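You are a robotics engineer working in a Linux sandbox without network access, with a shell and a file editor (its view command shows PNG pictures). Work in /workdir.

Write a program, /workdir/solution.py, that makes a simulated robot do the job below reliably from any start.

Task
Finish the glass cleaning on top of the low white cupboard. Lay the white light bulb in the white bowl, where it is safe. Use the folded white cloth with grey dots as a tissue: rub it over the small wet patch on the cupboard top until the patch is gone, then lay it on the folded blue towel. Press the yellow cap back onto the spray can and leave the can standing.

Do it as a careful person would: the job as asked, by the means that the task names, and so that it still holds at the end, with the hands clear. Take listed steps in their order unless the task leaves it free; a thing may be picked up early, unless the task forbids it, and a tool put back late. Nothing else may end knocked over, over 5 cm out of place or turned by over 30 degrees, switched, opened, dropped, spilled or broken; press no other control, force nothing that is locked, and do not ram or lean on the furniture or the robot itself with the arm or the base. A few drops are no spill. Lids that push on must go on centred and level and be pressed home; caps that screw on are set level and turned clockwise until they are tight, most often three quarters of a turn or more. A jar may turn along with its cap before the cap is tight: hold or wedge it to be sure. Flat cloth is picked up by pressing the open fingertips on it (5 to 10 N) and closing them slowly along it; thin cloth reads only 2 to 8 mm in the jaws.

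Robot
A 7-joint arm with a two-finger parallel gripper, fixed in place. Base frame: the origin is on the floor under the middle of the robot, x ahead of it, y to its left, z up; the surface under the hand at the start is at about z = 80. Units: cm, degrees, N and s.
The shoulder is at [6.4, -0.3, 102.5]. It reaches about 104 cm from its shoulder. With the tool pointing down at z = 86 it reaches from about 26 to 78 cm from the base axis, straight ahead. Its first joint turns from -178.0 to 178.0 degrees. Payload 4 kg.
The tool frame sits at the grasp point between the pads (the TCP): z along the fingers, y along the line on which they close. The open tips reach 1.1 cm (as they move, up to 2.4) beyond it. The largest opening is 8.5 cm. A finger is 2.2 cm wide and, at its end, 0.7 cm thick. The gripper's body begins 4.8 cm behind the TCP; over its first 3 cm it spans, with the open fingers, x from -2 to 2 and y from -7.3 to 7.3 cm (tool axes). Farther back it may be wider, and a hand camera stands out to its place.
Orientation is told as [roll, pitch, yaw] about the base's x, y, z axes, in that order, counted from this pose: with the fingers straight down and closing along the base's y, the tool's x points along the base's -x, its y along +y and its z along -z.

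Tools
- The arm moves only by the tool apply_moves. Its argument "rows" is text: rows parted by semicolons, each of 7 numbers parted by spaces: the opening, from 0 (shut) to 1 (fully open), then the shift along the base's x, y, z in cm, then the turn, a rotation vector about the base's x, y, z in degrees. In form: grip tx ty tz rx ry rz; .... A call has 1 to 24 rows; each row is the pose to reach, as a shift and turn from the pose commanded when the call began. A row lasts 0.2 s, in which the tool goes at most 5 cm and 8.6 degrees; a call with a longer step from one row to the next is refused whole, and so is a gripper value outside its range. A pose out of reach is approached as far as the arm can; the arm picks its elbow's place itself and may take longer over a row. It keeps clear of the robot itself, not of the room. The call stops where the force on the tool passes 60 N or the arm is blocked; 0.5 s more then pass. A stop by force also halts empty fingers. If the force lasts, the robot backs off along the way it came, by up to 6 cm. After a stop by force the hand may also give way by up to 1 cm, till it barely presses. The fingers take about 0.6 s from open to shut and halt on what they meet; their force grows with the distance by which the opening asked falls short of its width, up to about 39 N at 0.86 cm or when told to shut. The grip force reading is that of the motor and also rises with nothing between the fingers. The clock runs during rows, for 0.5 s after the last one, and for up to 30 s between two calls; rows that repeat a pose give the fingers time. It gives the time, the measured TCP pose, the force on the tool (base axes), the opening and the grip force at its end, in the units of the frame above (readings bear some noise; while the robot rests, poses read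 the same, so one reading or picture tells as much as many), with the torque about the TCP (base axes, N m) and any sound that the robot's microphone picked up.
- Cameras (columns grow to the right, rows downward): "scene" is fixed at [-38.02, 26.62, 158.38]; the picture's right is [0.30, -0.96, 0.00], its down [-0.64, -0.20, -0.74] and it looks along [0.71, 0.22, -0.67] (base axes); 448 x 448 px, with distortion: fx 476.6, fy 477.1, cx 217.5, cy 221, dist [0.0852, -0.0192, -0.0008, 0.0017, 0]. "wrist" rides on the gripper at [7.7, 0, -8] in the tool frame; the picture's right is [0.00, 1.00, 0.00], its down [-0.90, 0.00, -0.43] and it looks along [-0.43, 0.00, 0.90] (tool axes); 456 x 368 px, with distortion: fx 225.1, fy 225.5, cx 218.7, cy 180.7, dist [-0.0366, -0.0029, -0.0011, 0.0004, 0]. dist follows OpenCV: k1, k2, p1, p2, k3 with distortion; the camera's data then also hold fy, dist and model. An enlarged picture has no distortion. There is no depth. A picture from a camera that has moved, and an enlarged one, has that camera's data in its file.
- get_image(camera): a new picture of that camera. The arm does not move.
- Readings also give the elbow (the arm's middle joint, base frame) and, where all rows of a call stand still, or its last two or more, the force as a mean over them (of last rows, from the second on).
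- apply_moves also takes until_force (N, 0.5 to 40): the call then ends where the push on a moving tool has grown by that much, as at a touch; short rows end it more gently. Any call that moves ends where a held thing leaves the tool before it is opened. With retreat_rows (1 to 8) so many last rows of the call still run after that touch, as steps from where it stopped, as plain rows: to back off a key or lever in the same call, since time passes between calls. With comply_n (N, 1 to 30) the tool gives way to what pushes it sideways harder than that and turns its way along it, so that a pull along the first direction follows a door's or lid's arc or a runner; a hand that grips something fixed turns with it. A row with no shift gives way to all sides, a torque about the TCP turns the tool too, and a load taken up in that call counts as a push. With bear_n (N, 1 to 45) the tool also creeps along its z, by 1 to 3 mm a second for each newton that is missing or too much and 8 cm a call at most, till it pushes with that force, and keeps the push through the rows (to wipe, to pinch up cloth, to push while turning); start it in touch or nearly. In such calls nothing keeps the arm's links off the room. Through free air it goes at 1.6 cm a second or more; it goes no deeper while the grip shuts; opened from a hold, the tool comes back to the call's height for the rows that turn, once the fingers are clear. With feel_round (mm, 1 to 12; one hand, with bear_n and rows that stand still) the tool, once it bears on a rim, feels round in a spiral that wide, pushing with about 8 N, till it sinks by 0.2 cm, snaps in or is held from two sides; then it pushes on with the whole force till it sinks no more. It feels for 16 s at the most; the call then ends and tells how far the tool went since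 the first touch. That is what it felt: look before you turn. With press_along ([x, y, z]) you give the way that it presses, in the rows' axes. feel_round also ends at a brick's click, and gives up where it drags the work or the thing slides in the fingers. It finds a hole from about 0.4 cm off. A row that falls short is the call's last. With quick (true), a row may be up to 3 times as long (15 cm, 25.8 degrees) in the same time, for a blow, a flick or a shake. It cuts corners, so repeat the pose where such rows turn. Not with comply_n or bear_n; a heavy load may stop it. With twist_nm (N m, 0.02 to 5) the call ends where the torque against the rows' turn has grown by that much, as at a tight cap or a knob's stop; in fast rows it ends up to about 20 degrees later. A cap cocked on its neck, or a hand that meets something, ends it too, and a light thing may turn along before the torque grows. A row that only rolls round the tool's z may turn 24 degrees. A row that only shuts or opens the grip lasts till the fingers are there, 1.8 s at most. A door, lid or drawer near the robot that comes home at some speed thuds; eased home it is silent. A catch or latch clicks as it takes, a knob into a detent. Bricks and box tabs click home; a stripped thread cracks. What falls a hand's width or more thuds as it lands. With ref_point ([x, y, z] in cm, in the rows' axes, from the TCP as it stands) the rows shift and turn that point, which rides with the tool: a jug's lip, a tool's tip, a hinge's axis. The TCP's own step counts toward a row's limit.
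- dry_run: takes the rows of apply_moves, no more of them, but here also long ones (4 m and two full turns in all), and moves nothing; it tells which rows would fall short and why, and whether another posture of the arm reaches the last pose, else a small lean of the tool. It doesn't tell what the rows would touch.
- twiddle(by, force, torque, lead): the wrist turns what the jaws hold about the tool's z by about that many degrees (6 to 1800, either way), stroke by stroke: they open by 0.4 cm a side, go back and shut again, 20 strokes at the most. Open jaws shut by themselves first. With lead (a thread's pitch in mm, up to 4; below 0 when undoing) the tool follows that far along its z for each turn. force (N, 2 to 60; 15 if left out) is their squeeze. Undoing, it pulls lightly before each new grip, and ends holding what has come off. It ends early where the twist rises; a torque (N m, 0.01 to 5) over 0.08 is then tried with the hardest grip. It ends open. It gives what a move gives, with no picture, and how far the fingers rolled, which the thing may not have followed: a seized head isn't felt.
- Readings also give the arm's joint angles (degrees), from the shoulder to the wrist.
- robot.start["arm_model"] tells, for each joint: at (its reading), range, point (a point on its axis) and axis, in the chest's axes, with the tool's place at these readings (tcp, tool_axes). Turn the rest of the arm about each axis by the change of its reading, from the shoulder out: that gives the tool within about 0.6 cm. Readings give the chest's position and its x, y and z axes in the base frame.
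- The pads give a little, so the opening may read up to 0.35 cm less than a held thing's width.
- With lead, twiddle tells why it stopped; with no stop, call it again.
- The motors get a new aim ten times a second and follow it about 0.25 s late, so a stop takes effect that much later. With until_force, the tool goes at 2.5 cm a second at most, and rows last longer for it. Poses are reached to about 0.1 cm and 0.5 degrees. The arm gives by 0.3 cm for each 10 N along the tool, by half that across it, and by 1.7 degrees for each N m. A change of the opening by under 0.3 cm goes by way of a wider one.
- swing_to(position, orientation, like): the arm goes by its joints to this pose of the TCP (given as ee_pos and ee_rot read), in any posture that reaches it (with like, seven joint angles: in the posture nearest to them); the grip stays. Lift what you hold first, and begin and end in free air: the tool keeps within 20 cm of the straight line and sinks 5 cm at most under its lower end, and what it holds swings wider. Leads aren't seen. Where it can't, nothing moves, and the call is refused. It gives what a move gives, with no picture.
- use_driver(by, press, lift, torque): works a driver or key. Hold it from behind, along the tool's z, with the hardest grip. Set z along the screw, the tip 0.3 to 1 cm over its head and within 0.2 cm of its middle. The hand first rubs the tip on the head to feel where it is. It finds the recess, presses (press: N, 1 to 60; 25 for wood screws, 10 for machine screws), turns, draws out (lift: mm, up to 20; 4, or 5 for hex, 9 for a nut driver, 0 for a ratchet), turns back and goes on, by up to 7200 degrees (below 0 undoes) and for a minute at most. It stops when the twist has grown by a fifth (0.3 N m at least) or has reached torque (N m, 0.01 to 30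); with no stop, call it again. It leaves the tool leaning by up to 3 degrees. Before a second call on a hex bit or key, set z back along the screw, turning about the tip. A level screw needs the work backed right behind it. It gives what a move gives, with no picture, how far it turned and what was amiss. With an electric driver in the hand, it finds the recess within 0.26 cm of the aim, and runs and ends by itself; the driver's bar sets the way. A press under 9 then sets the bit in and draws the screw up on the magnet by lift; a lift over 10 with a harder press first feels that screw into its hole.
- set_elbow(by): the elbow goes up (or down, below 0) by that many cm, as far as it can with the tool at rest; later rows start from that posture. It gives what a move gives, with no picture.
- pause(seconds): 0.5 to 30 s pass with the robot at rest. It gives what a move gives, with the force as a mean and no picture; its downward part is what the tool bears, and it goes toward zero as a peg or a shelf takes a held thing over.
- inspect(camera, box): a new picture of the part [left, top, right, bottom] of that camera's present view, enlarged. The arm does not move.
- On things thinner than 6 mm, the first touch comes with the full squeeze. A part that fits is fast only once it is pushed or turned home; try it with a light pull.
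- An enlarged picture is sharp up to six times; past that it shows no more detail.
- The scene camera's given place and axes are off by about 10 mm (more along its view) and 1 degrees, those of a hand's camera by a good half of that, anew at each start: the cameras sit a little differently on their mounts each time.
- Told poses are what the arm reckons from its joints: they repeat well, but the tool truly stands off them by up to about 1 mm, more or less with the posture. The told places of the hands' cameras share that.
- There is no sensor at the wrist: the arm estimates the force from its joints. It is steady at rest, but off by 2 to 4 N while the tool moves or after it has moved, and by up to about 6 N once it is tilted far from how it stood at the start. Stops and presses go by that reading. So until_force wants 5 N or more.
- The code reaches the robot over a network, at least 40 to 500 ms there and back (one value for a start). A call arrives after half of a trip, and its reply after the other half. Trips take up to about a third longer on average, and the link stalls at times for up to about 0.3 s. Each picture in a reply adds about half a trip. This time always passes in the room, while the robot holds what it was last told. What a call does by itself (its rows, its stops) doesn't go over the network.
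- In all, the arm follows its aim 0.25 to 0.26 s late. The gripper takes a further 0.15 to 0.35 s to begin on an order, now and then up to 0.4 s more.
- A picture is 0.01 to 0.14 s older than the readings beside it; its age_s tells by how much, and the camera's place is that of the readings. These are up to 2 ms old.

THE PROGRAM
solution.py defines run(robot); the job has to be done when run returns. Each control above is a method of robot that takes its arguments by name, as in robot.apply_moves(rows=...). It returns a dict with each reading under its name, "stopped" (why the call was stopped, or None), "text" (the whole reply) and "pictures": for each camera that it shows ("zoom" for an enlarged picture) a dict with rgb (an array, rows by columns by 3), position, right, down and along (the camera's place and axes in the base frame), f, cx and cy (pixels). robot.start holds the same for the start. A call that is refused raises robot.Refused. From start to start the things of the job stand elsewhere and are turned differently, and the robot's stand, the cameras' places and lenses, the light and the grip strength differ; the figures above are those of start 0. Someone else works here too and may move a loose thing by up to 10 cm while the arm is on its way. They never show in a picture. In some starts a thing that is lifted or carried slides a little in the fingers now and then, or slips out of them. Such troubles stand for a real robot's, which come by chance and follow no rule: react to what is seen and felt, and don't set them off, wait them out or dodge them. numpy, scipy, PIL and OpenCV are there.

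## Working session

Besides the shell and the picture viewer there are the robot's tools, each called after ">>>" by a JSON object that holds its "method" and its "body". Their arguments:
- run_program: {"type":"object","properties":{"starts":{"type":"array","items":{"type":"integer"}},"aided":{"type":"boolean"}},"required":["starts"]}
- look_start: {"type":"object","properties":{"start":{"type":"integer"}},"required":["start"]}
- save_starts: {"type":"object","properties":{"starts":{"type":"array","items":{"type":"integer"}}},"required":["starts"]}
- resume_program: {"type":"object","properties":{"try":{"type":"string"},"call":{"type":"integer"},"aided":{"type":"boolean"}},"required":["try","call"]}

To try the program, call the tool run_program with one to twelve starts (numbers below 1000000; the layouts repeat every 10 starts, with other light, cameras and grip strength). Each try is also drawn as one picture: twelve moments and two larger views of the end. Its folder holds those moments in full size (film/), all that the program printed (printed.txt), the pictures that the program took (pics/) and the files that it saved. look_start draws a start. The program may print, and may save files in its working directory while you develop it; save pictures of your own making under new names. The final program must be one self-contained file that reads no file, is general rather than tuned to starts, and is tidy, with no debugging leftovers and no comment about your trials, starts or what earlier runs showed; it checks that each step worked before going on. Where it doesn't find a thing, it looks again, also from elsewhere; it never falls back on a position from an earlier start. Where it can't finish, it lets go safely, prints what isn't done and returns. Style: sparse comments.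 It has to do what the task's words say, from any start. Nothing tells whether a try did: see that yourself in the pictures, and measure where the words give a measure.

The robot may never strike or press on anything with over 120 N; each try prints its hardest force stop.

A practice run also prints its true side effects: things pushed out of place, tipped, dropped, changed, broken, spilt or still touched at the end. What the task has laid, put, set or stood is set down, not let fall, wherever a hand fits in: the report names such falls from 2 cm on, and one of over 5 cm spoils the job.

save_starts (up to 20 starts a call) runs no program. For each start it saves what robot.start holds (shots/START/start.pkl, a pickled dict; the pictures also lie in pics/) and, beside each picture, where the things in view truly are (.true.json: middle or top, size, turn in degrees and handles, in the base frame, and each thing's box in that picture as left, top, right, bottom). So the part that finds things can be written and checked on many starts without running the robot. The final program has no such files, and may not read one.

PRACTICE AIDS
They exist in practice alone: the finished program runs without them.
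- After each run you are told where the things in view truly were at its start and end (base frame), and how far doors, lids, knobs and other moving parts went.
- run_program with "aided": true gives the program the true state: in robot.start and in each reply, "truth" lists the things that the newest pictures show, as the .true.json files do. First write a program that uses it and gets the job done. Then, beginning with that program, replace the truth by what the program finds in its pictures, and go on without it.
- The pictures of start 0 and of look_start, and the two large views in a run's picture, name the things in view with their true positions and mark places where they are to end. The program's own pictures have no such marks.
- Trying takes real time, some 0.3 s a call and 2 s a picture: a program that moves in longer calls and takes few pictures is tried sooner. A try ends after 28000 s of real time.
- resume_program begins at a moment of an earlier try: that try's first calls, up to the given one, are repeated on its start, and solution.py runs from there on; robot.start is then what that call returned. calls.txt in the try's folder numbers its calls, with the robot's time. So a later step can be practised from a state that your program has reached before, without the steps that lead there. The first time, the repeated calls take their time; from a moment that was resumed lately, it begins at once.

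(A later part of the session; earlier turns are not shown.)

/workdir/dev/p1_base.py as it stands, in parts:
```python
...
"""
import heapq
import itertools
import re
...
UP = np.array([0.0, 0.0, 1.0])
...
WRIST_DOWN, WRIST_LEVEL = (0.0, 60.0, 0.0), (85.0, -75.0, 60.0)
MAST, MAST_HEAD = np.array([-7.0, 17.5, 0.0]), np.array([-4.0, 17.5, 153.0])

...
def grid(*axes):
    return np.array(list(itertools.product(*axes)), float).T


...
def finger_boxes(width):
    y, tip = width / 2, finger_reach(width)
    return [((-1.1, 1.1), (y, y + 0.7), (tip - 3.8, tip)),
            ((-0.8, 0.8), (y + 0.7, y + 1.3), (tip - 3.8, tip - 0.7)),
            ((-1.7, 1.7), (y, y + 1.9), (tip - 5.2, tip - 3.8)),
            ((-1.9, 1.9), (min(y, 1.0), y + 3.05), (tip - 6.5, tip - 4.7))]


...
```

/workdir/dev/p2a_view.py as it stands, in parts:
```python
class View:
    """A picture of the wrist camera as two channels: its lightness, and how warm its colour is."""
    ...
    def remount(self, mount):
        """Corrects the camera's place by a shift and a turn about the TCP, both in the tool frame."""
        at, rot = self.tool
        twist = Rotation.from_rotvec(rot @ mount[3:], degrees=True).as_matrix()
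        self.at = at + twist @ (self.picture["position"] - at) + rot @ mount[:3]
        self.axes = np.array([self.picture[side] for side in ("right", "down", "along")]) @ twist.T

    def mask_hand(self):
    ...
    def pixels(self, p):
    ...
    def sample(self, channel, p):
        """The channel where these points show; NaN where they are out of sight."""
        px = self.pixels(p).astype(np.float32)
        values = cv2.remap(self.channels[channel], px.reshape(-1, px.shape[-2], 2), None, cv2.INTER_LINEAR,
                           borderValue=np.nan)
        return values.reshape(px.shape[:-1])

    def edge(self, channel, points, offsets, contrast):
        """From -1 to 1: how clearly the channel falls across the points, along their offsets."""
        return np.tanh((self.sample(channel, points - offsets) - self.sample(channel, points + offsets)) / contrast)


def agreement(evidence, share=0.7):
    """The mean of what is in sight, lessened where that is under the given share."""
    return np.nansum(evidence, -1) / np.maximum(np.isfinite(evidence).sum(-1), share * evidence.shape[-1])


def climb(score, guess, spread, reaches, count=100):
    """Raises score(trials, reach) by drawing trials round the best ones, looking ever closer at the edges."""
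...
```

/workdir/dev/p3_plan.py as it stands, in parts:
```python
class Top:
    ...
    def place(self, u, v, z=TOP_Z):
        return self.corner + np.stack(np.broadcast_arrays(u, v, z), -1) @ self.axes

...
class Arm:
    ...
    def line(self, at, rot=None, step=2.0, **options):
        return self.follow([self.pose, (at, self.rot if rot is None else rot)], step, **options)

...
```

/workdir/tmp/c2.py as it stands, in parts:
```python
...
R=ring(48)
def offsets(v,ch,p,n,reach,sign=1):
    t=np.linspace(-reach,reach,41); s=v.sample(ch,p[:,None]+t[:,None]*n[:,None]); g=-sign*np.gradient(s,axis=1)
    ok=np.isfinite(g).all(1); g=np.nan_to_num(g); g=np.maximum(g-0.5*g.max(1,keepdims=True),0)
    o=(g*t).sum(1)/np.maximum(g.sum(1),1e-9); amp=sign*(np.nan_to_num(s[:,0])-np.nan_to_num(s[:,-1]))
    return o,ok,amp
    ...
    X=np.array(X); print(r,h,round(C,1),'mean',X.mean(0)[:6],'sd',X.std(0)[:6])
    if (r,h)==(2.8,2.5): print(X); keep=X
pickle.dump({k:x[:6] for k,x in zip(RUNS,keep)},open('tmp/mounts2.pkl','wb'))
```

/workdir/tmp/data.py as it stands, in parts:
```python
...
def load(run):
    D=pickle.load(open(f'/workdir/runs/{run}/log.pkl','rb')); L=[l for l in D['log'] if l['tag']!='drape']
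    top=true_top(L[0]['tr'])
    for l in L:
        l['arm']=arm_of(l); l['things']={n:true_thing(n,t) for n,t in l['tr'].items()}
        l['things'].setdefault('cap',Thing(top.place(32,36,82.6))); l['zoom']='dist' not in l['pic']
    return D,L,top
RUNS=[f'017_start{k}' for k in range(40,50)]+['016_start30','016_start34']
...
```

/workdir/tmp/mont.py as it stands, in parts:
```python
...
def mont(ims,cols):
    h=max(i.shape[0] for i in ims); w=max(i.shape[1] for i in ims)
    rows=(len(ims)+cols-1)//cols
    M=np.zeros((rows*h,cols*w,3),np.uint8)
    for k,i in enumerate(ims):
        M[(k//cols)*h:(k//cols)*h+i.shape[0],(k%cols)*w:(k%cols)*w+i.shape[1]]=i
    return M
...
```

```bash
cd /workdir && sed -i 's/for r,h in ((2.85,2.5).*/for r,h in ((2.66,2.5),(2.7,2.3),(2.7,2.6),(2.7,2.45),(2.72,2.4)):/; s/if (r,h)==(2.8,2.5)/if (r,h)==(2.7,2.45)/' tmp/c2.py && python3 tmp/c2.py && cat > tmp/c3.py <<'E'
PARTS=['p1_base','p2a_view','p3_plan']; exec(open('tmp/data.py').read())
mounts=pickle.load(open('tmp/mounts2.pkl','rb')); ims=[]
for run in ('017_start42','017_start40'):
    D,L,top=load(run); l=L[0]; pic=dict(l['pic']); pic['rgb']=np.max([q['pic']['rgb'] for q in L if q['w']>8.4 and not q['zoom']],0)
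    v=View(pic,l['arm']); v.remount(mounts[run]); S=4
    im=cv2.resize((255*(pic['rgb'][:,:,::-1]/255.)**0.6).astype(np.uint8),None,fx=S,fy=S,interpolation=cv2.INTER_CUBIC)
    for k,box in enumerate(finger_boxes(l['w'])):
        for sgn in (1,-1):
            px=(v.pixels(v.tool[0]+(grid(*box).T*[1,sgn,1])@v.tool[1].T)+.5)*S-.5
            for i in range(8):
                for j in range(i):
                    if bin(i^j).count('1')==1 and (sgn==1 or k==0): cv2.line(im,tuple(px[i].astype(int)),tuple(px[j].astype(int)),[(0,0,255),(0,255,0),(255,0,0),(0,255,255)][k],1)
    ims.append(im[205*S:])
cv2.imwrite('tmp/a.png',np.concatenate(ims))
E
python3 tmp/c3.py
```

```text
2.66 2.5 234.6 mean [-0.35 -0.1   0.39 -0.1   0.13  0.01] sd [0.33 0.48 0.5  0.37 0.5  0.28]
2.7 2.3 156.4 mean [-0.28 -0.09  0.41 -0.05  0.04  0.01] sd [0.34 0.47 0.49 0.33 0.5  0.27]
2.7 2.6 160.7 mean [-0.13 -0.08  0.15 -0.06 -0.03  0.01] sd [0.34 0.48 0.49 0.33 0.5  0.28]
2.7 2.45 155.8 mean [-0.2  -0.09  0.28 -0.05  0.    0.01] sd [0.34 0.48 0.49 0.33 0.5  0.27]
[[ 0.47  0.22 -0.47 -0.27  0.33  0.09 -0.02 -0.07 -0.04  0.01]
 [-0.41  0.02  0.21  0.13 -0.65 -0.21 -0.18  0.11 -0.2  -0.02]
 [-0.17 -1.08  1.66  0.09  0.84 -0.23  0.   -0.08 -0.04 -0.07]
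 [-0.33 -0.42  0.49 -0.27  1.04 -0.08 -0.08  0.01 -0.07 -0.03]
 [-0.51 -0.02  0.53 -0.35 -0.3  -0.62  0.01 -0.07 -0.01 -0.07]
 [-0.4   0.35  0.17 -0.17 -0.28  0.15 -0.02 -0.08  0.   -0.09]
 [-0.17  0.    0.08  0.34 -0.57 -0.06 -0.01 -0.12  0.01 -0.11]
 [ 0.19  0.51  0.05 -0.64 -0.37  0.17 -0.03  0.01  0.01 -0.  ]
 [-0.7  -0.84  0.46  0.67  0.14  0.36  0.01 -0.04  0.08 -0.1 ]
 [ 0.05  0.19 -0.06  0.1  -0.15 -0.1  -0.15 -0.04 -0.21 -0.06]
 [ 0.14  0.4   0.1  -0.14  0.1   0.43  0.01 -0.04  0.01  0.  ]
 [-0.61 -0.37  0.12 -0.14 -0.09  0.19 -0.07 -0.02 -0.1   0.04]]
2.72 2.4 150.1 mean [-0.15 -0.08  0.25 -0.03 -0.06  0.01] sd [0.35 0.47 0.49 0.32 0.5  0.27]
```

View /workdir/tmp/a.png

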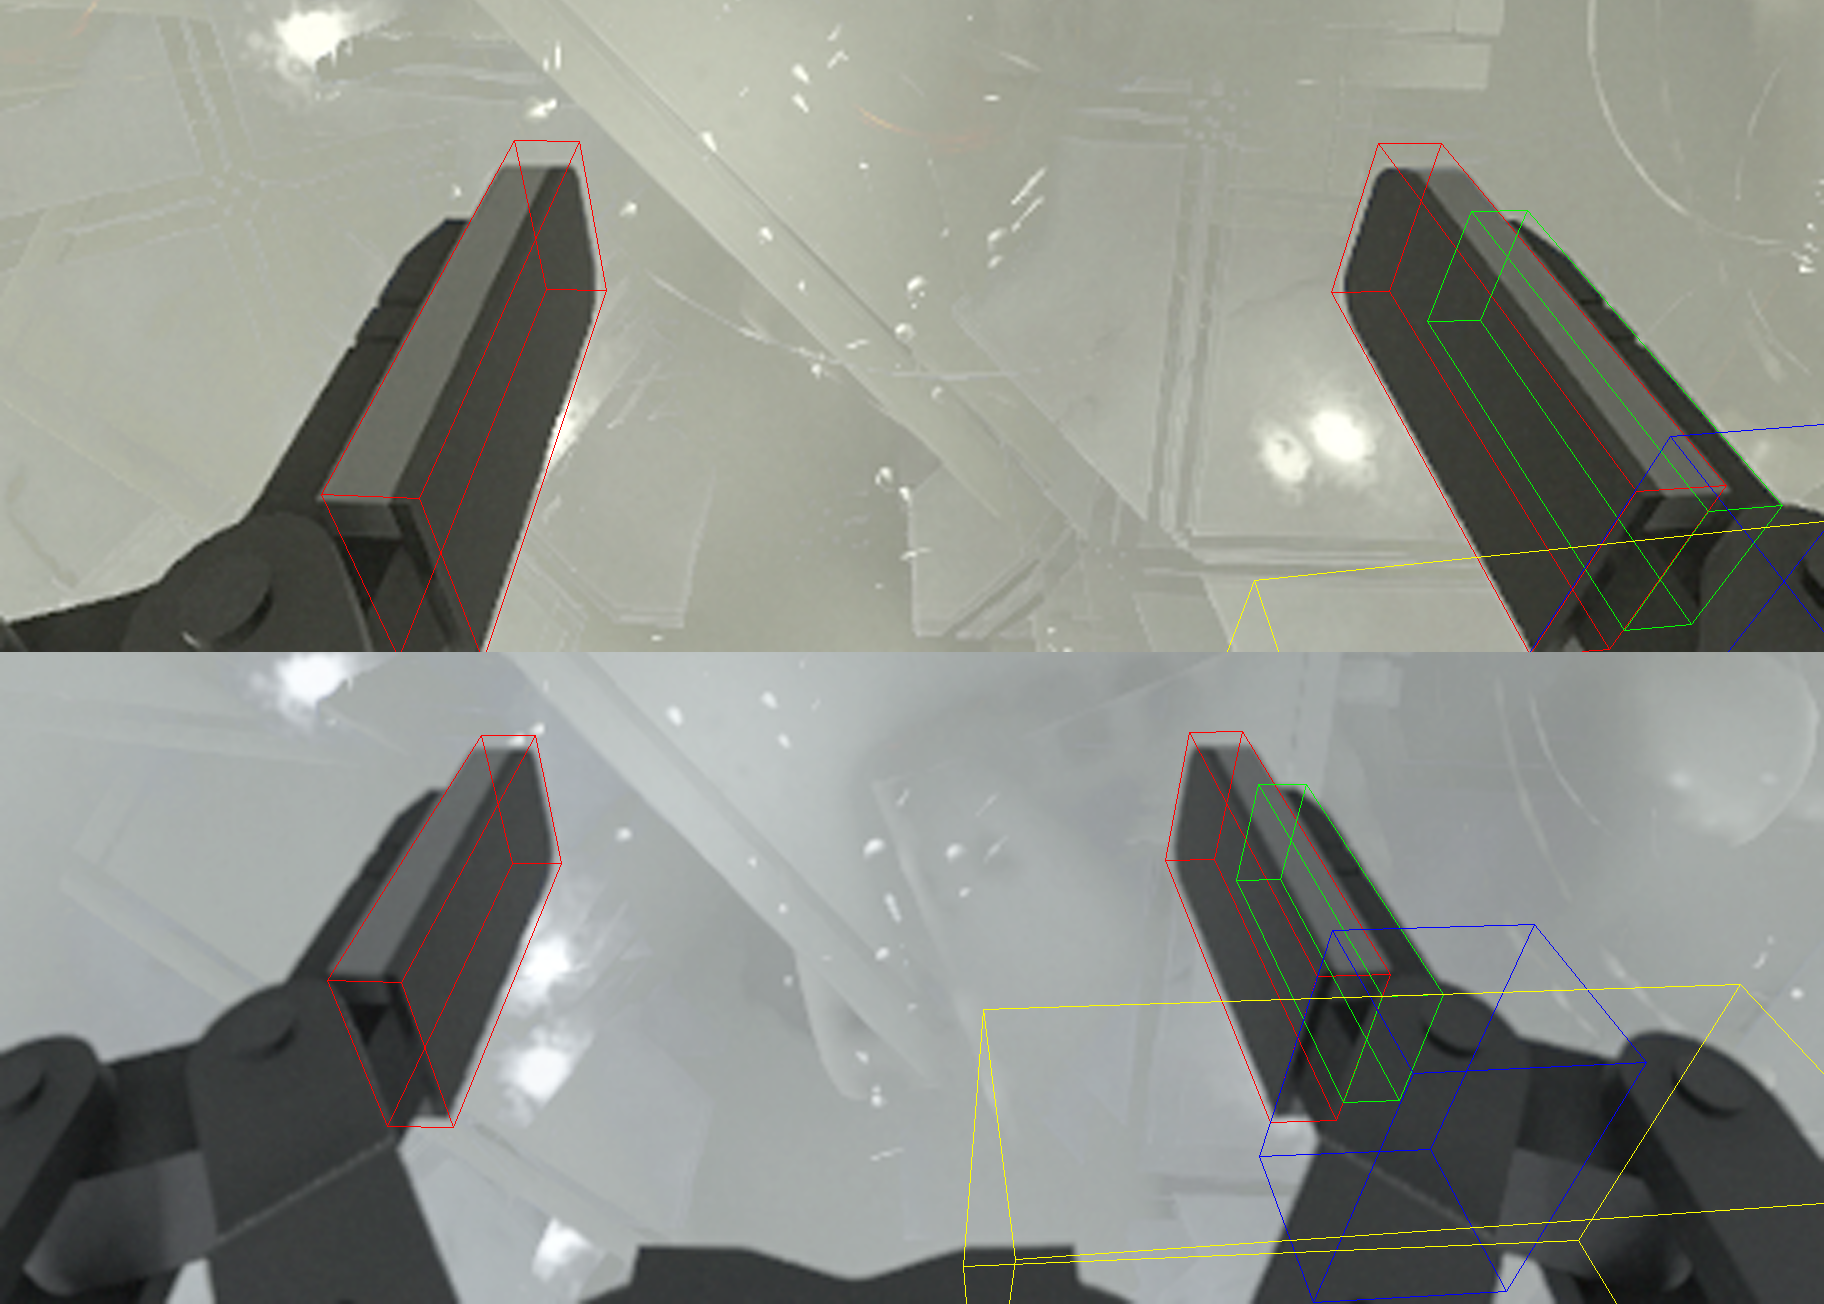

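```bash
cd /workdir && sed -i 's/for r,h in ((2.66,2.5).*/for r,h in ((2.72,2.55),):/; s/if (r,h)==(2.7,2.45)/if 1/' tmp/c2.py && python3 tmp/c2.py && cat > tmp/c4.py <<'E'
PARTS=['p1_base','p2a_view','p3_plan']; exec(open('tmp/data.py').read())
s=open('tmp/c2.py').read(); exec(s[s.index('def offsets'):s.index('def pts')])
mounts=pickle.load(open('tmp/mounts2.pkl','rb'))
EDGES=[((1.0,4.5,1.0),(1.0,4.85,1.0),(0,0,1),4),((0.7,4.3,1.0),(-0.6,4.3,1.0),(0,-1,0),6),((-1.1,4.3,0.4),(-1.1,4.3,-2.2),(0,-1,0),8),((0.8,5.55,-0.6),(0.8,5.55,-2.4),(0,1,0),8),((1.1,4.95,0.9),(1.1,4.95,0.4),(0,1,0),3)]
O=[]
for run in RUNS:
    D,L,top=load(run); l=L[0]; pic=dict(l['pic']); pic['rgb']=np.max([q['pic']['rgb'] for q in L[:4]],0)
    v=View(pic,l['arm']); v.remount(mounts[run]); row=[]
    for a,b,n,k in EDGES:
        for sg in (1,-1):
            p=np.linspace(a,b,k)*[1,sg,1]@v.tool[1].T+v.tool[0]; nn=np.tile(np.array(n)*[1,sg,1]@v.tool[1].T,(k,1))
            o,ok,amp=offsets(v,'light',p,nn,0.35,-1); row+=[o[:2].mean(),o[-2:].mean()]
    O.append(row); print(run,l['w'],np.array(row))
O=np.array(O); print(np.median(O,0).reshape(-1,4)); print(O.std(0).reshape(-1,4))
E
python3 tmp/c4.py
```

```text
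2.72 2.55 155.5 mean [-0.07 -0.08  0.12 -0.04 -0.09  0.01] sd [0.35 0.48 0.49 0.32 0.5  0.28]
[[ 0.61  0.25 -0.62 -0.27  0.21  0.08  0.01 -0.06 -0.01  0.03]
 [-0.23  0.01  0.06  0.13 -0.75 -0.23 -0.16  0.18 -0.19  0.05]
 [-0.04 -1.12  1.5   0.1   0.74 -0.25 -0.02 -0.04 -0.07 -0.04]
 [-0.22 -0.36  0.3  -0.23  0.94 -0.02 -0.02 -0.   -0.01 -0.05]
 [-0.39  0.04  0.34 -0.28 -0.41 -0.6   0.05 -0.12  0.01 -0.12]
 [-0.3   0.35  0.01 -0.15 -0.38  0.15 -0.02 -0.08  0.   -0.09]
 [-0.   -0.03 -0.06  0.34 -0.67 -0.1  -0.01 -0.04 -0.   -0.04]
 [ 0.34  0.56 -0.11 -0.62 -0.48  0.2   0.03  0.01  0.07  0.  ]
 [-0.59 -0.83  0.3   0.67  0.08  0.37  0.03 -0.03  0.1  -0.1 ]
 [ 0.19  0.16 -0.21  0.08 -0.25 -0.12 -0.12 -0.01 -0.2  -0.03]
 [ 0.29  0.39 -0.06 -0.13  0.01  0.42  0.03 -0.01  0.01  0.04]
 [-0.49 -0.32 -0.07 -0.08 -0.17  0.19 -0.03 -0.05 -0.07 -0.01]]
017_start40 8.52 [-0.05 -0.05 -0.02 -0.02 -0.07 -0.07 -0.02 -0.03 -0.11 -0.11 -0.08 -0.09  0.19  0.18  0.17  0.16  0.09  0.15  0.15  0.13]
017_start41 8.52 [-0.02 -0.01  0.02  0.03 -0.01  0.   -0.04 -0.05 -0.05 -0.07 -0.13 -0.11  0.14  0.15  0.21  0.2   0.13  0.13  0.19  0.18]
017_start42 8.5 [-0.21 -0.23 -0.2  -0.21 -0.02 -0.05 -0.13 -0.12 -0.02 -0.02 -0.1  -0.1   0.08  0.1   0.18  0.19  0.01  0.09  0.2   0.14]
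017_start43 8.53 [-0.29 -0.29 -0.24 -0.24 -0.14 -0.13 -0.07 -0.07 -0.07 -0.07 -0.04 -0.04  0.09  0.11  0.07  0.08 -0.04  0.14  0.15  0.06]
017_start44 8.51 [-0.19 -0.18 -0.17 -0.16 -0.15 -0.14 -0.12 -0.12 -0.12 -0.13 -0.11 -0.11  0.18  0.2   0.16  0.18  0.1   0.12  0.05  0.16]
017_start45 8.51 [-0.28 -0.28 -0.24 -0.23 -0.06 -0.05 -0.14 -0.14 -0.01 -0.01 -0.1  -0.11  0.05  0.06  0.13  0.14  0.02  0.05  0.1   0.13]
017_start46 8.51 [-0.1  -0.1  -0.09 -0.09 -0.07 -0.07 -0.07 -0.08 -0.08 -0.1  -0.1  -0.09  0.16  0.19  0.17  0.17  0.23  0.13  0.08  0.14]
017_start47 8.52 [-0.09 -0.1  -0.07 -0.07 -0.09 -0.09 -0.01 -0.02 -0.11 -0.11 -0.05 -0.06  0.19  0.2   0.13  0.13  0.17  0.16  0.14  0.11]
017_start48 8.53 [-0.19 -0.18 -0.18 -0.18 -0.24 -0.25  0.07  0.07 -0.23 -0.22  0.09  0.09  0.27  0.29 -0.03 -0.01  0.    0.11 -0.06 -0.04]
017_start49 8.52 [-0.32 -0.32 -0.32 -0.32 -0.04 -0.04 -0.26 -0.25  0.04  0.04 -0.16 -0.15  0.    0.01  0.18  0.18  0.03  0.01  0.26  0.21]
016_start30 8.53 [ 0.05  0.07  0.1   0.11 -0.08 -0.09 -0.02 -0.04 -0.16 -0.15 -0.15 -0.15  0.26  0.26  0.24  0.25  0.24  0.23  0.17  0.13]
016_start34 8.51 [-0.17 -0.16 -0.15 -0.14 -0.05 -0.05 -0.06 -0.06 -0.05 -0.05 -0.06 -0.06  0.1   0.12  0.11  0.13 -0.1   0.11  0.04  0.1 ]
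[[-0.18 -0.17 -0.16 -0.15]
 [-0.07 -0.07 -0.06 -0.06]
 [-0.07 -0.08 -0.1  -0.1 ]
 [ 0.15  0.17  0.16  0.17]
 [ 0.06  0.13  0.14  0.13]]
[[0.11 0.11 0.12 0.12]
 [0.06 0.06 0.08 0.08]
 [0.07 0.07 0.06 0.06]
 [0.08 0.08 0.07 0.07]
 [0.1  0.05 0.08 0.06]]
```

```bash
cd /workdir && cat > dev/p2b_mount.py <<'E'


def find_mount(views):
    """How the camera sits on the hand, from the outline of the open fingers, which is the same in all views."""
    view = copy.copy(views[0])
    view.channels = {"light": np.max([other.raw["light"] for other in views], 0)}
    view.remount(np.zeros(6))
    points = np.concatenate([np.linspace(a, b, count) for a, b, _, count in FINGER_EDGES])
    normals = np.concatenate([[normal] * count for _, _, normal, count in FINGER_EDGES])
    points, normals = (np.concatenate([half, half * [1, -1, 1]]) for half in (points, normals))
    at, rot = view.tool

    def score(mounts, reach):
        seen = (points - mounts[:, None, :3]) @ Rotation.from_rotvec(mounts[:, 3:], degrees=True).as_matrix()
        evidence = -view.edge("light", at + seen @ rot.T, reach * normals @ rot.T, 0.7)
        return agreement(evidence, 1.0) - 0.0015 * (mounts[:, 3:] ** 2).sum(1)

    trials = grid(*[np.arange(-2.0, 2.1, 0.25)] * 3, [0], [0], [0]).T
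    guess = trials[np.argmax(score(trials, 0.2))]
    mount, quality = climb(score, guess, [0.2] * 3 + [0.6] * 3, [0.2] * 3 + [0.12] * 4 + [0.08] * 14, 400)
    return mount, quality
E
python3 - <<'E'
p=open('/workdir/dev/p1_base.py').read()
p=p.replace("import heapq\n","import copy\nimport heapq\n")
p=p.replace("MAST, MAST_HEAD","""# The outline of an open finger as the camera sees it: from, to, outward normal, number of points.
FINGER_EDGES = [((1.0, 4.55, 0.84), (1.0, 4.9, 0.84), (0, 0, 1), 8),
                ((0.7, 4.365, 1.0), (-0.6, 4.365, 1.0), (0, -1, 0), 8),
                ((-1.1, 4.385, 0.4), (-1.1, 4.385, -2.3), (0, -1, 0), 12),
                ((0.8, 5.71, -0.6), (0.8, 5.71, -2.5), (0, 1, 0), 10),
                ((1.1, 5.07, 0.8), (1.1, 5.07, 0.4), (0, 1, 0), 3)]
MAST, MAST_HEAD""",1)
open('/workdir/dev/p1_base.py','w').write(p)
E
cat > tmp/c5.py <<'E'
PARTS=['p1_base','p2a_view','p2b_mount','p3_plan']; exec(open('tmp/data.py').read())
mounts=pickle.load(open('tmp/mounts2.pkl','rb')); E=[]; out={}
for run in RUNS:
    D,L,top=load(run); t=time.time()
    m,q=find_mount([View(l['pic'],l['arm']) for l in L[:3]]); out[run]=m
    print(run,m,round(q,2),'err',m-mounts[run],round(time.time()-t,1)); E.append(m-mounts[run])
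print(np.mean(E,0),np.std(E,0)); pickle.dump(out,open('tmp/mounts3.pkl','wb'))
E
python3 tmp/c5.py
```

```text
017_start40 [ 0.58  0.25 -0.69  0.04  0.08  0.29] 0.73 err [-0.03 -0.   -0.07  0.31 -0.13  0.21] 0.2
017_start41 [-0.26  0.01 -0.05 -0.11 -0.91 -0.71] 0.73 err [-0.02  0.   -0.11 -0.24 -0.16 -0.48] 0.2
017_start42 [ 0.04 -1.07  1.47  0.38  1.52  0.21] 0.77 err [ 0.09  0.06 -0.03  0.29  0.78  0.46] 0.2
017_start43 [-0.17 -0.39  0.34  0.01  0.38 -0.09] 0.68 err [ 0.05 -0.03  0.03  0.24 -0.56 -0.07] 0.2
017_start44 [-0.43  0.04  0.42 -0.08 -0.5  -0.42] 0.64 err [-0.04 -0.01  0.08  0.2  -0.1   0.18] 0.2
017_start45 [-0.24  0.4   0.05 -0.06 -0.59  0.21] 0.69 err [ 0.06  0.05  0.04  0.09 -0.2   0.05] 0.2
017_start46 [-0.02 -0.03 -0.08  0.31 -0.7  -0.07] 0.74 err [-0.02  0.   -0.02 -0.03 -0.02  0.03] 0.2
017_start47 [ 0.33  0.52 -0.17 -0.62 -0.5   0.03] 0.73 err [-0.01 -0.04 -0.06 -0.   -0.02 -0.17] 0.2
017_start48 [-0.59 -0.99  0.31  0.4  -0.43  0.04] 0.76 err [-0.   -0.17  0.01 -0.28 -0.51 -0.33] 0.2
017_start49 [ 0.25  0.25 -0.07 -0.02 -0.37 -0.15] 0.65 err [ 0.07  0.09  0.14 -0.1  -0.13 -0.03] 0.2
016_start30 [ 0.15  0.38 -0.12  0.07 -0.04  0.53] 0.72 err [-0.13 -0.01 -0.07  0.2  -0.05  0.11] 0.2
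016_start34 [-0.45 -0.33 -0.13 -0.13 -0.23 -0.  ] 0.74 err [ 0.04 -0.01 -0.05 -0.05 -0.06 -0.19] 0.2
[ 0.   -0.   -0.01  0.05 -0.1  -0.02] [0.06 0.06 0.07 0.19 0.31 0.24]
```

```bash
cd /workdir
cat > tmp/c6.py <<'E'
PARTS=['p1_base','p2a_view','p2b_mount','p3_plan']; exec(open('tmp/data.py').read())
mounts=pickle.load(open('tmp/mounts3.pkl','rb')); ims=[]
for run in RUNS[:10]:
    D,L,top=load(run); Z=[l for l in L if l['tag']=='bulb_zoom']
    for l in Z[:2]+Z[-1:]:
        v=View(l['pic'],l['arm']); v.remount(mounts[run]); b=l['things']['bulb']; c=v.pixels(b.at-2.2*b.axis).astype(int)
        im=np.clip(np.dstack([v.raw['light']]*3)*255-90,0,255).astype(np.uint8); im=cv2.copyMakeBorder(im,200,200,200,200,0)[c[1]+30:c[1]+370,c[0]+30:c[0]+370]
        im=cv2.resize(im,(300,300),interpolation=cv2.INTER_AREA); cv2.putText(im,run[-2:],(3,14),0,.5,(0,0,255)); ims.append(im)
cv2.imwrite('tmp/a.png',mont(ims,6))
E
python3 tmp/c6.py
```

```text
(no output)
```

View /workdir/tmp/a.png

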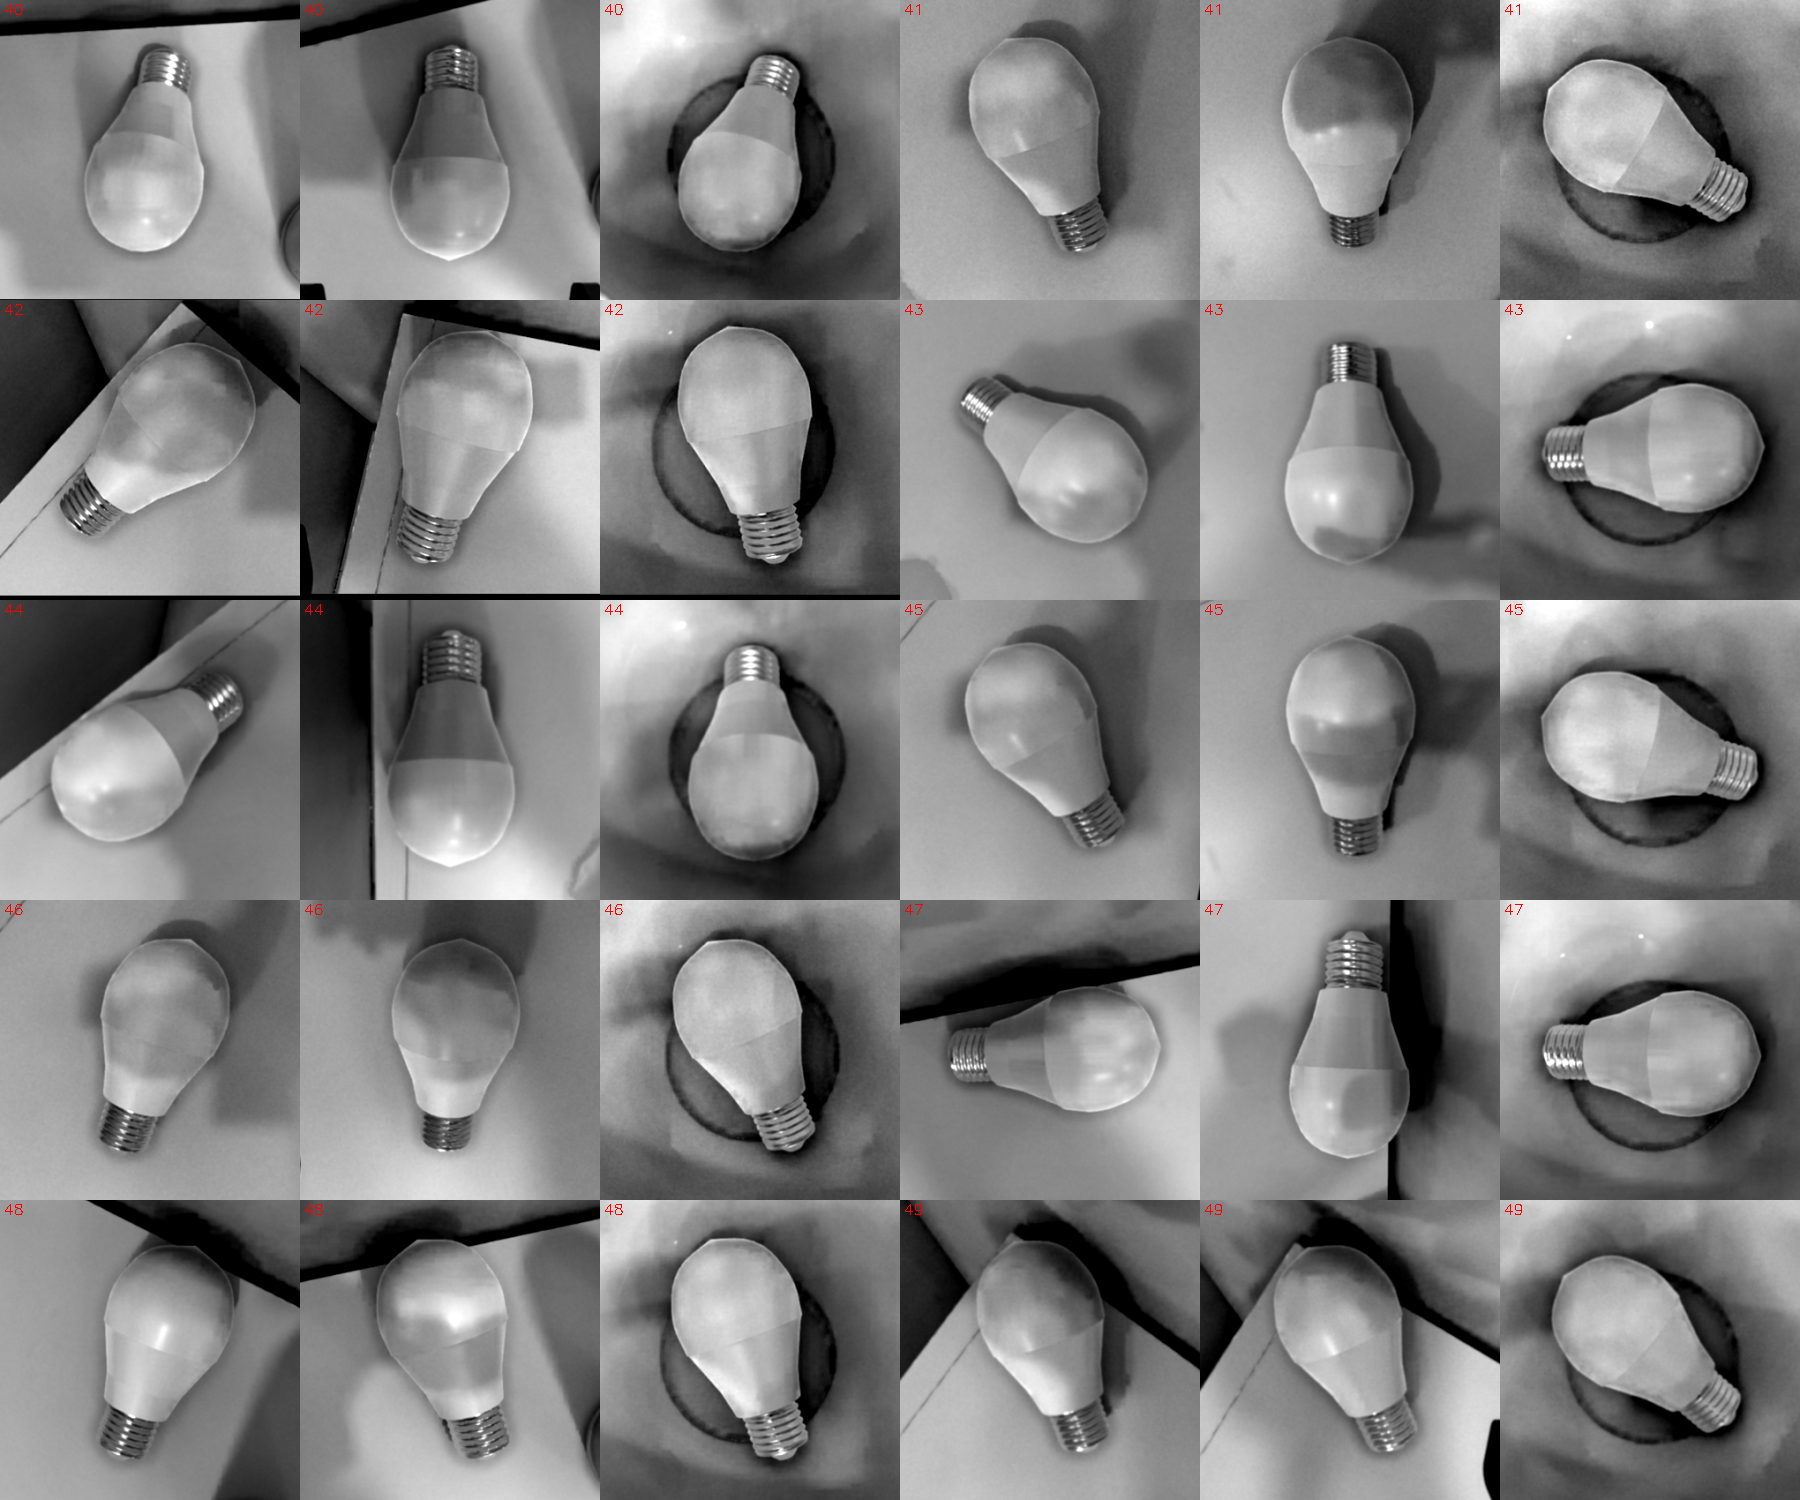

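```bash
cd /workdir && cat > tmp/c7.py <<'E'
PARTS=['p1_base','p2a_view','p2b_mount','p3_plan']; exec(open('tmp/data.py').read())
mounts=pickle.load(open('tmp/mounts3.pkl','rb')); ims=[]; acc=[]
def rect(v,c,ax,half,ch='light',S=10):
    g=np.arange(-half,half,1/S)+.5/S; X,Y=np.meshgrid(g,-g); return v.sample(ch,c+X[...,None]*ax+Y[...,None]*np.cross(UP,ax))
def show(a,lo,hi,t=''):
    im=np.dstack([np.clip((np.nan_to_num(a)-lo)/(hi-lo)*255,0,255).astype(np.uint8)]*3); h=len(im)//2; cv2.drawMarker(im,(h,h),(0,0,255),0,12); cv2.putText(im,t,(3,14),0,.5,(0,0,255)); return im
for run in RUNS[:7]:
    D,L,top=load(run); V=[View(l['pic'],l['arm']) for l in L]
    for v in V: v.remount(mounts[run]); v.mask_hand()
    C=[i for i,l in enumerate(L) if l['tag']=='cloth']; P=[i for i,l in enumerate(L) if l['tag']=='patch']; T=[i for i,l in enumerate(L) if l['tag']=='towel']
    for i in (C[0],C[-2],C[-1]):
        c=L[i]['things']['cloth']; ims.append(show(rect(V[i],c.at+2*UP,c.axis,13),0.4,1.25,run[-2:]+' %.1f'%c.at[2]))
    a=rect(V[P[0]],top.place(14.5,66),top.axes[0],13); b=rect(V[P[0]],top.place(14.5,66),top.axes[0],13,'warm'); ims+=[show(a,0.4,1.25),show(b,-.2,.2)]
    print(run,'patch light',a[120:140,120:140].mean(),np.nanmedian(a),'warm',b[120:140,120:140].mean(),np.nanmedian(b),np.nanstd(b[:40,80:180]))
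    ims.append(show(rect(V[P[-1]],top.place(14.5,66),top.axes[0],13,'warm'),-.2,.2))
    t=L[T[0]]['things']['towel']; ims.append(show(rect(V[T[0]],t.at+4*UP,t.axis,16.25,'warm',8),-.7,.2))
cv2.imwrite('tmp/a.png',mont(ims,7))
E
python3 tmp/c7.py
```

```text
017_start40 patch light 0.7947254 1.0543387 warm -0.03987103 0.00084706256 0.0036522208
017_start41 patch light 0.77682066 1.0508518 warm -0.032364905 0.0051672827 0.0064886827
017_start42 patch light 0.77745783 1.0528527 warm -0.02786059 0.010342115 0.00507343
017_start43 patch light 0.7634422 1.0274045 warm -0.03919957 0.0019978376 0.003372326
017_start44 patch light 0.7626178 1.0370045 warm -0.029427366 0.010179653 0.0034241262
017_start45 patch light 0.77253664 1.0419371 warm -0.037543975 0.0022163675 0.0040912568
017_start46 patch light 0.77303267 1.0443106 warm -0.03635948 -0.00034986797 0.0048911567
```

View /workdir/tmp/a.png

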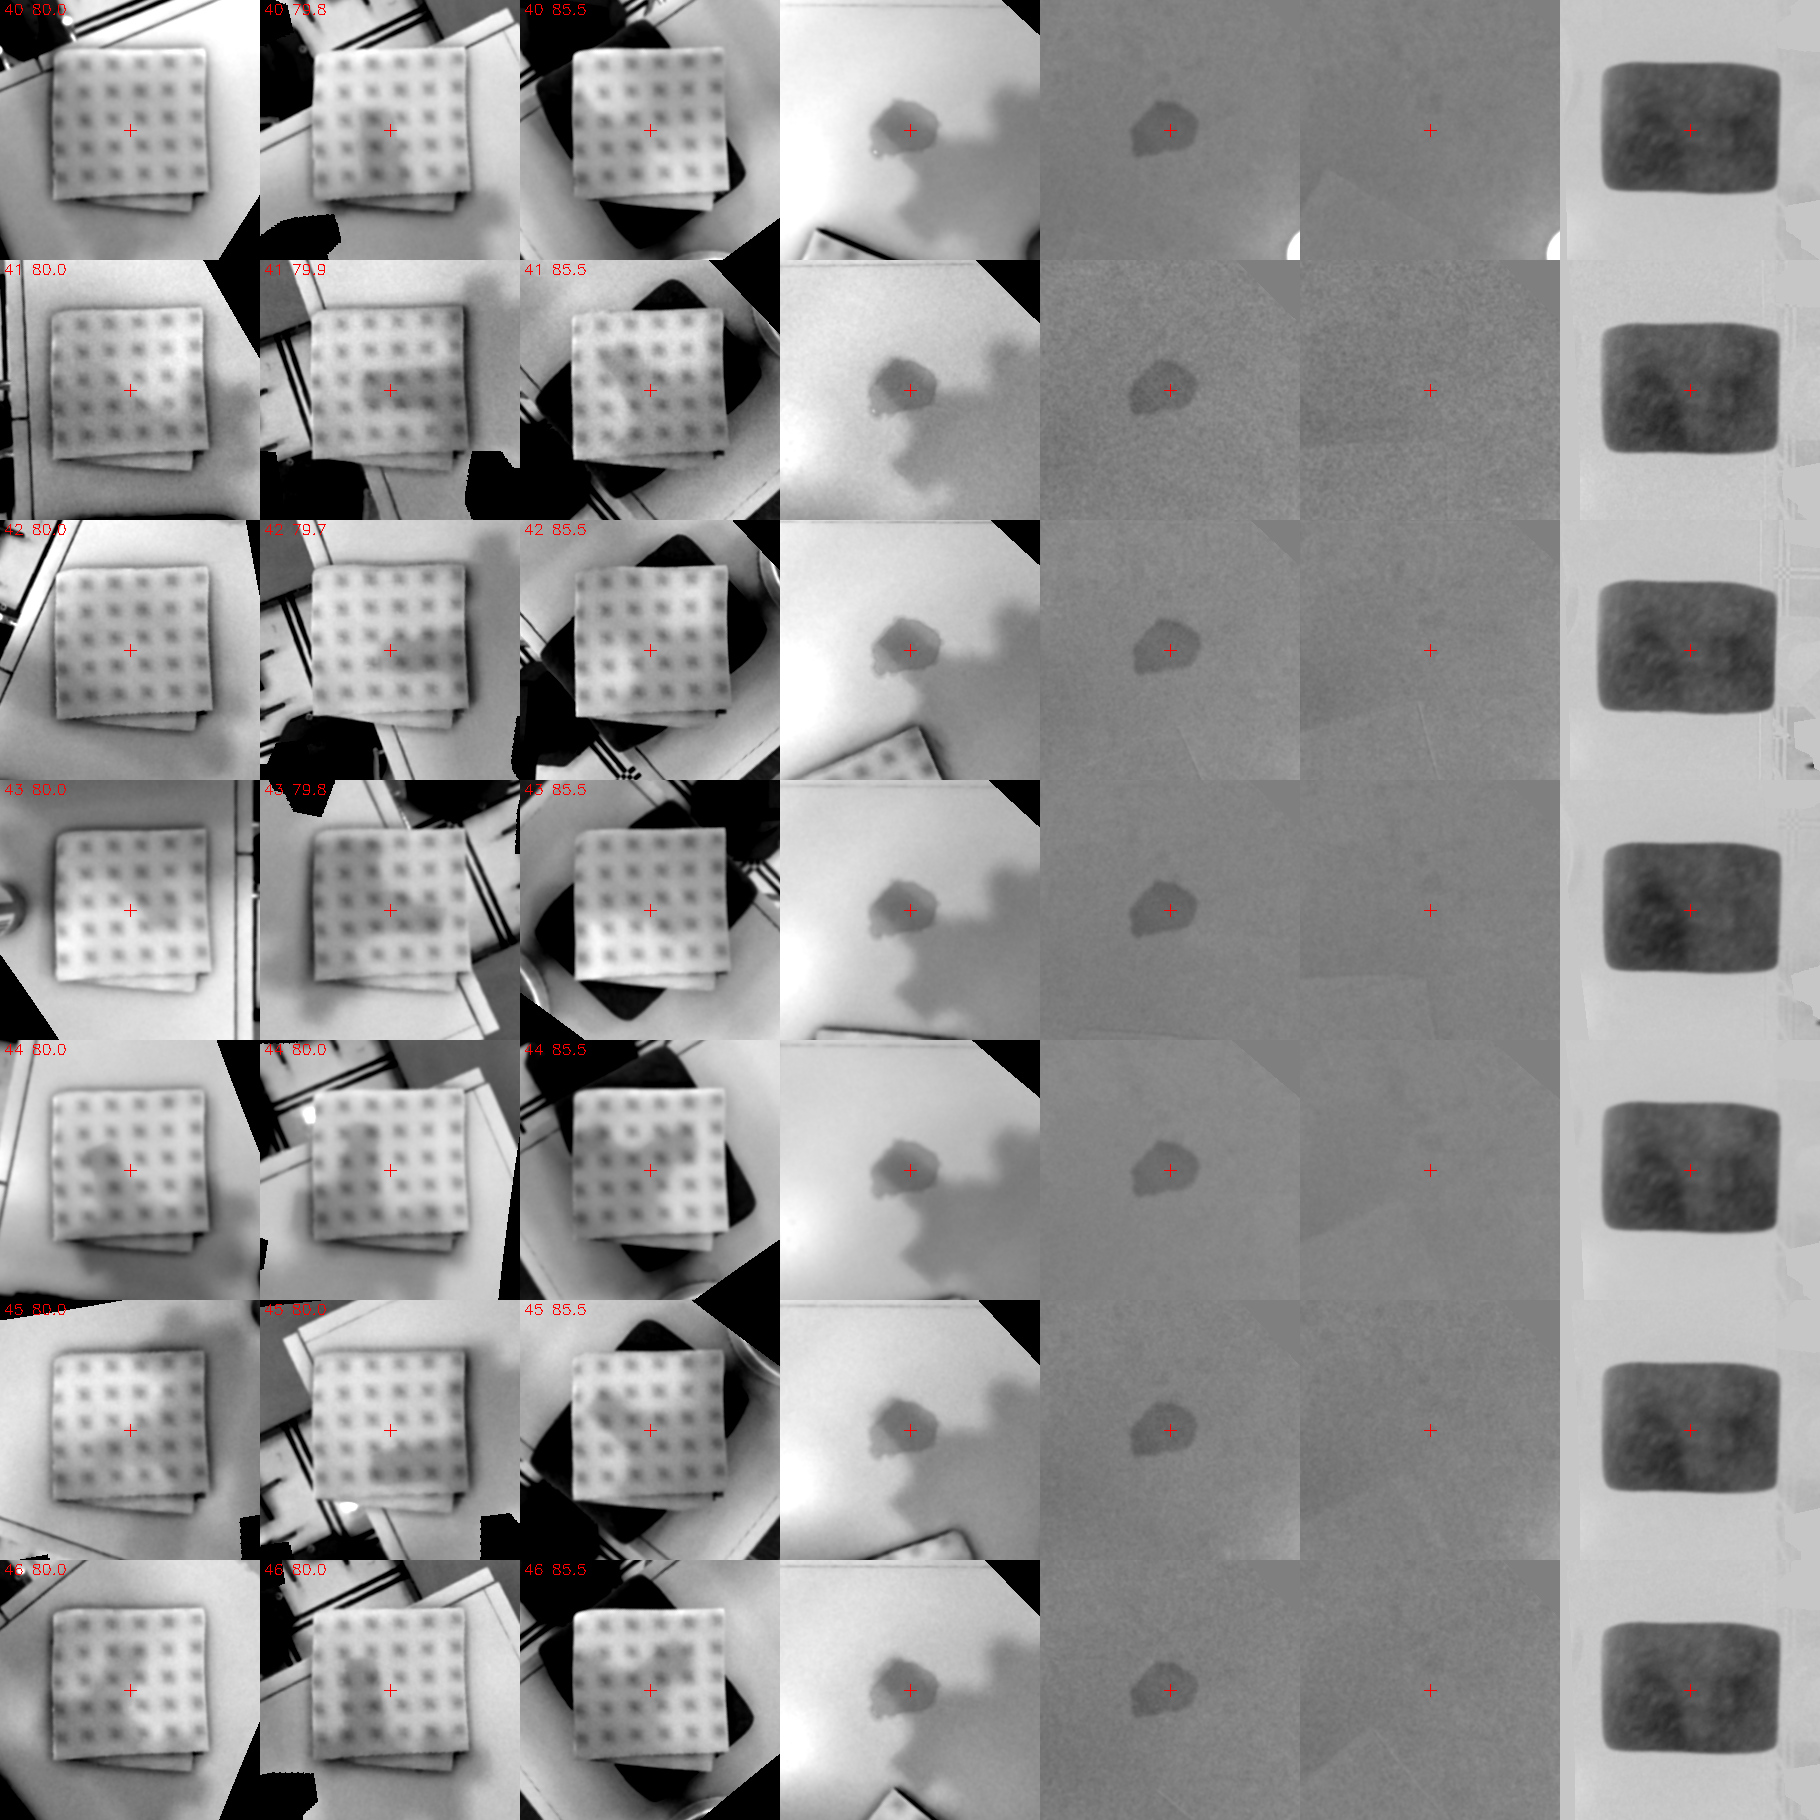

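```bash
cd /workdir && cat > tmp/c8.py <<'E'
s=open('tmp/c7.py').read(); exec(s[:s.index('for run in RUNS')])
A=[];B=[];CL=[];BL=[]
for run in RUNS:
    D,L,top=load(run); V=[View(l['pic'],l['arm']) for l in L]
    for v in V: v.remount(mounts[run]); v.mask_hand()
    C=[i for i,l in enumerate(L) if l['tag']=='cloth']; P=[i for i,l in enumerate(L) if l['tag']=='patch']
    for i in C[:3]:
        c=L[i]['things']['cloth']; CL.append(rect(V[i],c.at+2*UP,c.axis,10,S=30))
    A.append(rect(V[P[0]],top.place(14.5,66),top.axes[0],10,'warm',30)); B.append(rect(V[P[-1]],top.place(14.5,66),top.axes[0],10,'warm',30)); BL.append(rect(V[P[-1]],top.place(14.5,66),top.axes[0],10,'light',30))
sm=lambda a:cv2.GaussianBlur(np.nan_to_num(a),(0,0),5)
hp=lambda a:a-cv2.GaussianBlur(a,(0,0),40)
c=np.nanmean(CL,0); pickle.dump(c,open('tmp/clothmean.pkl','wb'))
ims=[show(np.nanmean(A,0),-.05,.03),show(np.nanmean(B,0),-.015,.02),show(hp(np.nanmean(BL,0)),-.06,.06),show(c,.6,1.2),show(sm(B[3]),-.015,.02),show(BL[3],.7,1.2)]
cv2.imwrite('tmp/a.png',mont(ims,3))
d=cv2.GaussianBlur(c,(0,0),25)-cv2.GaussianBlur(c,(0,0),8); mx=(d==ndimage.maximum_filter(d,41))&(d>0.02); y,x=np.nonzero(mx)
P=np.stack([(x+.5)/30-10,10-(y+.5)/30,d[y,x]],1); print(P[np.abs(P[:,:2]).max(1)<7.6].round(2).tolist())
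E
python3 tmp/c8.py
```

```text
[[6.65, 7.05, 0.05], [3.88, 6.75, 0.08], [1.02, 6.62, 0.07], [-1.78, 6.52, 0.08], [-4.58, 6.38, 0.08], [6.58, 4.28, 0.07], [3.85, 4.05, 0.09], [1.02, 3.92, 0.1], [-1.78, 3.85, 0.09], [-4.58, 3.68, 0.09], [6.58, 1.48, 0.06], [3.88, 1.28, 0.09], [1.12, 1.15, 0.09], [-1.68, 1.08, 0.08], [-4.42, 0.92, 0.09], [-7.22, 0.68, 0.07], [6.72, -1.28, 0.06], [4.02, -1.45, 0.09], [1.28, -1.55, 0.09], [-1.48, -1.68, 0.09], [-4.28, -1.85, 0.09], [-6.98, -2.05, 0.08], [6.92, -4.05, 0.06], [4.25, -4.18, 0.08], [1.48, -4.32, 0.08], [-1.35, -4.45, 0.08], [-4.12, -4.62, 0.08], [-6.75, -4.85, 0.08], [4.25, -6.52, 0.08], [6.78, -6.52, 0.19], [1.52, -6.55, 0.05], [-4.65, -7.18, 0.1]]
```

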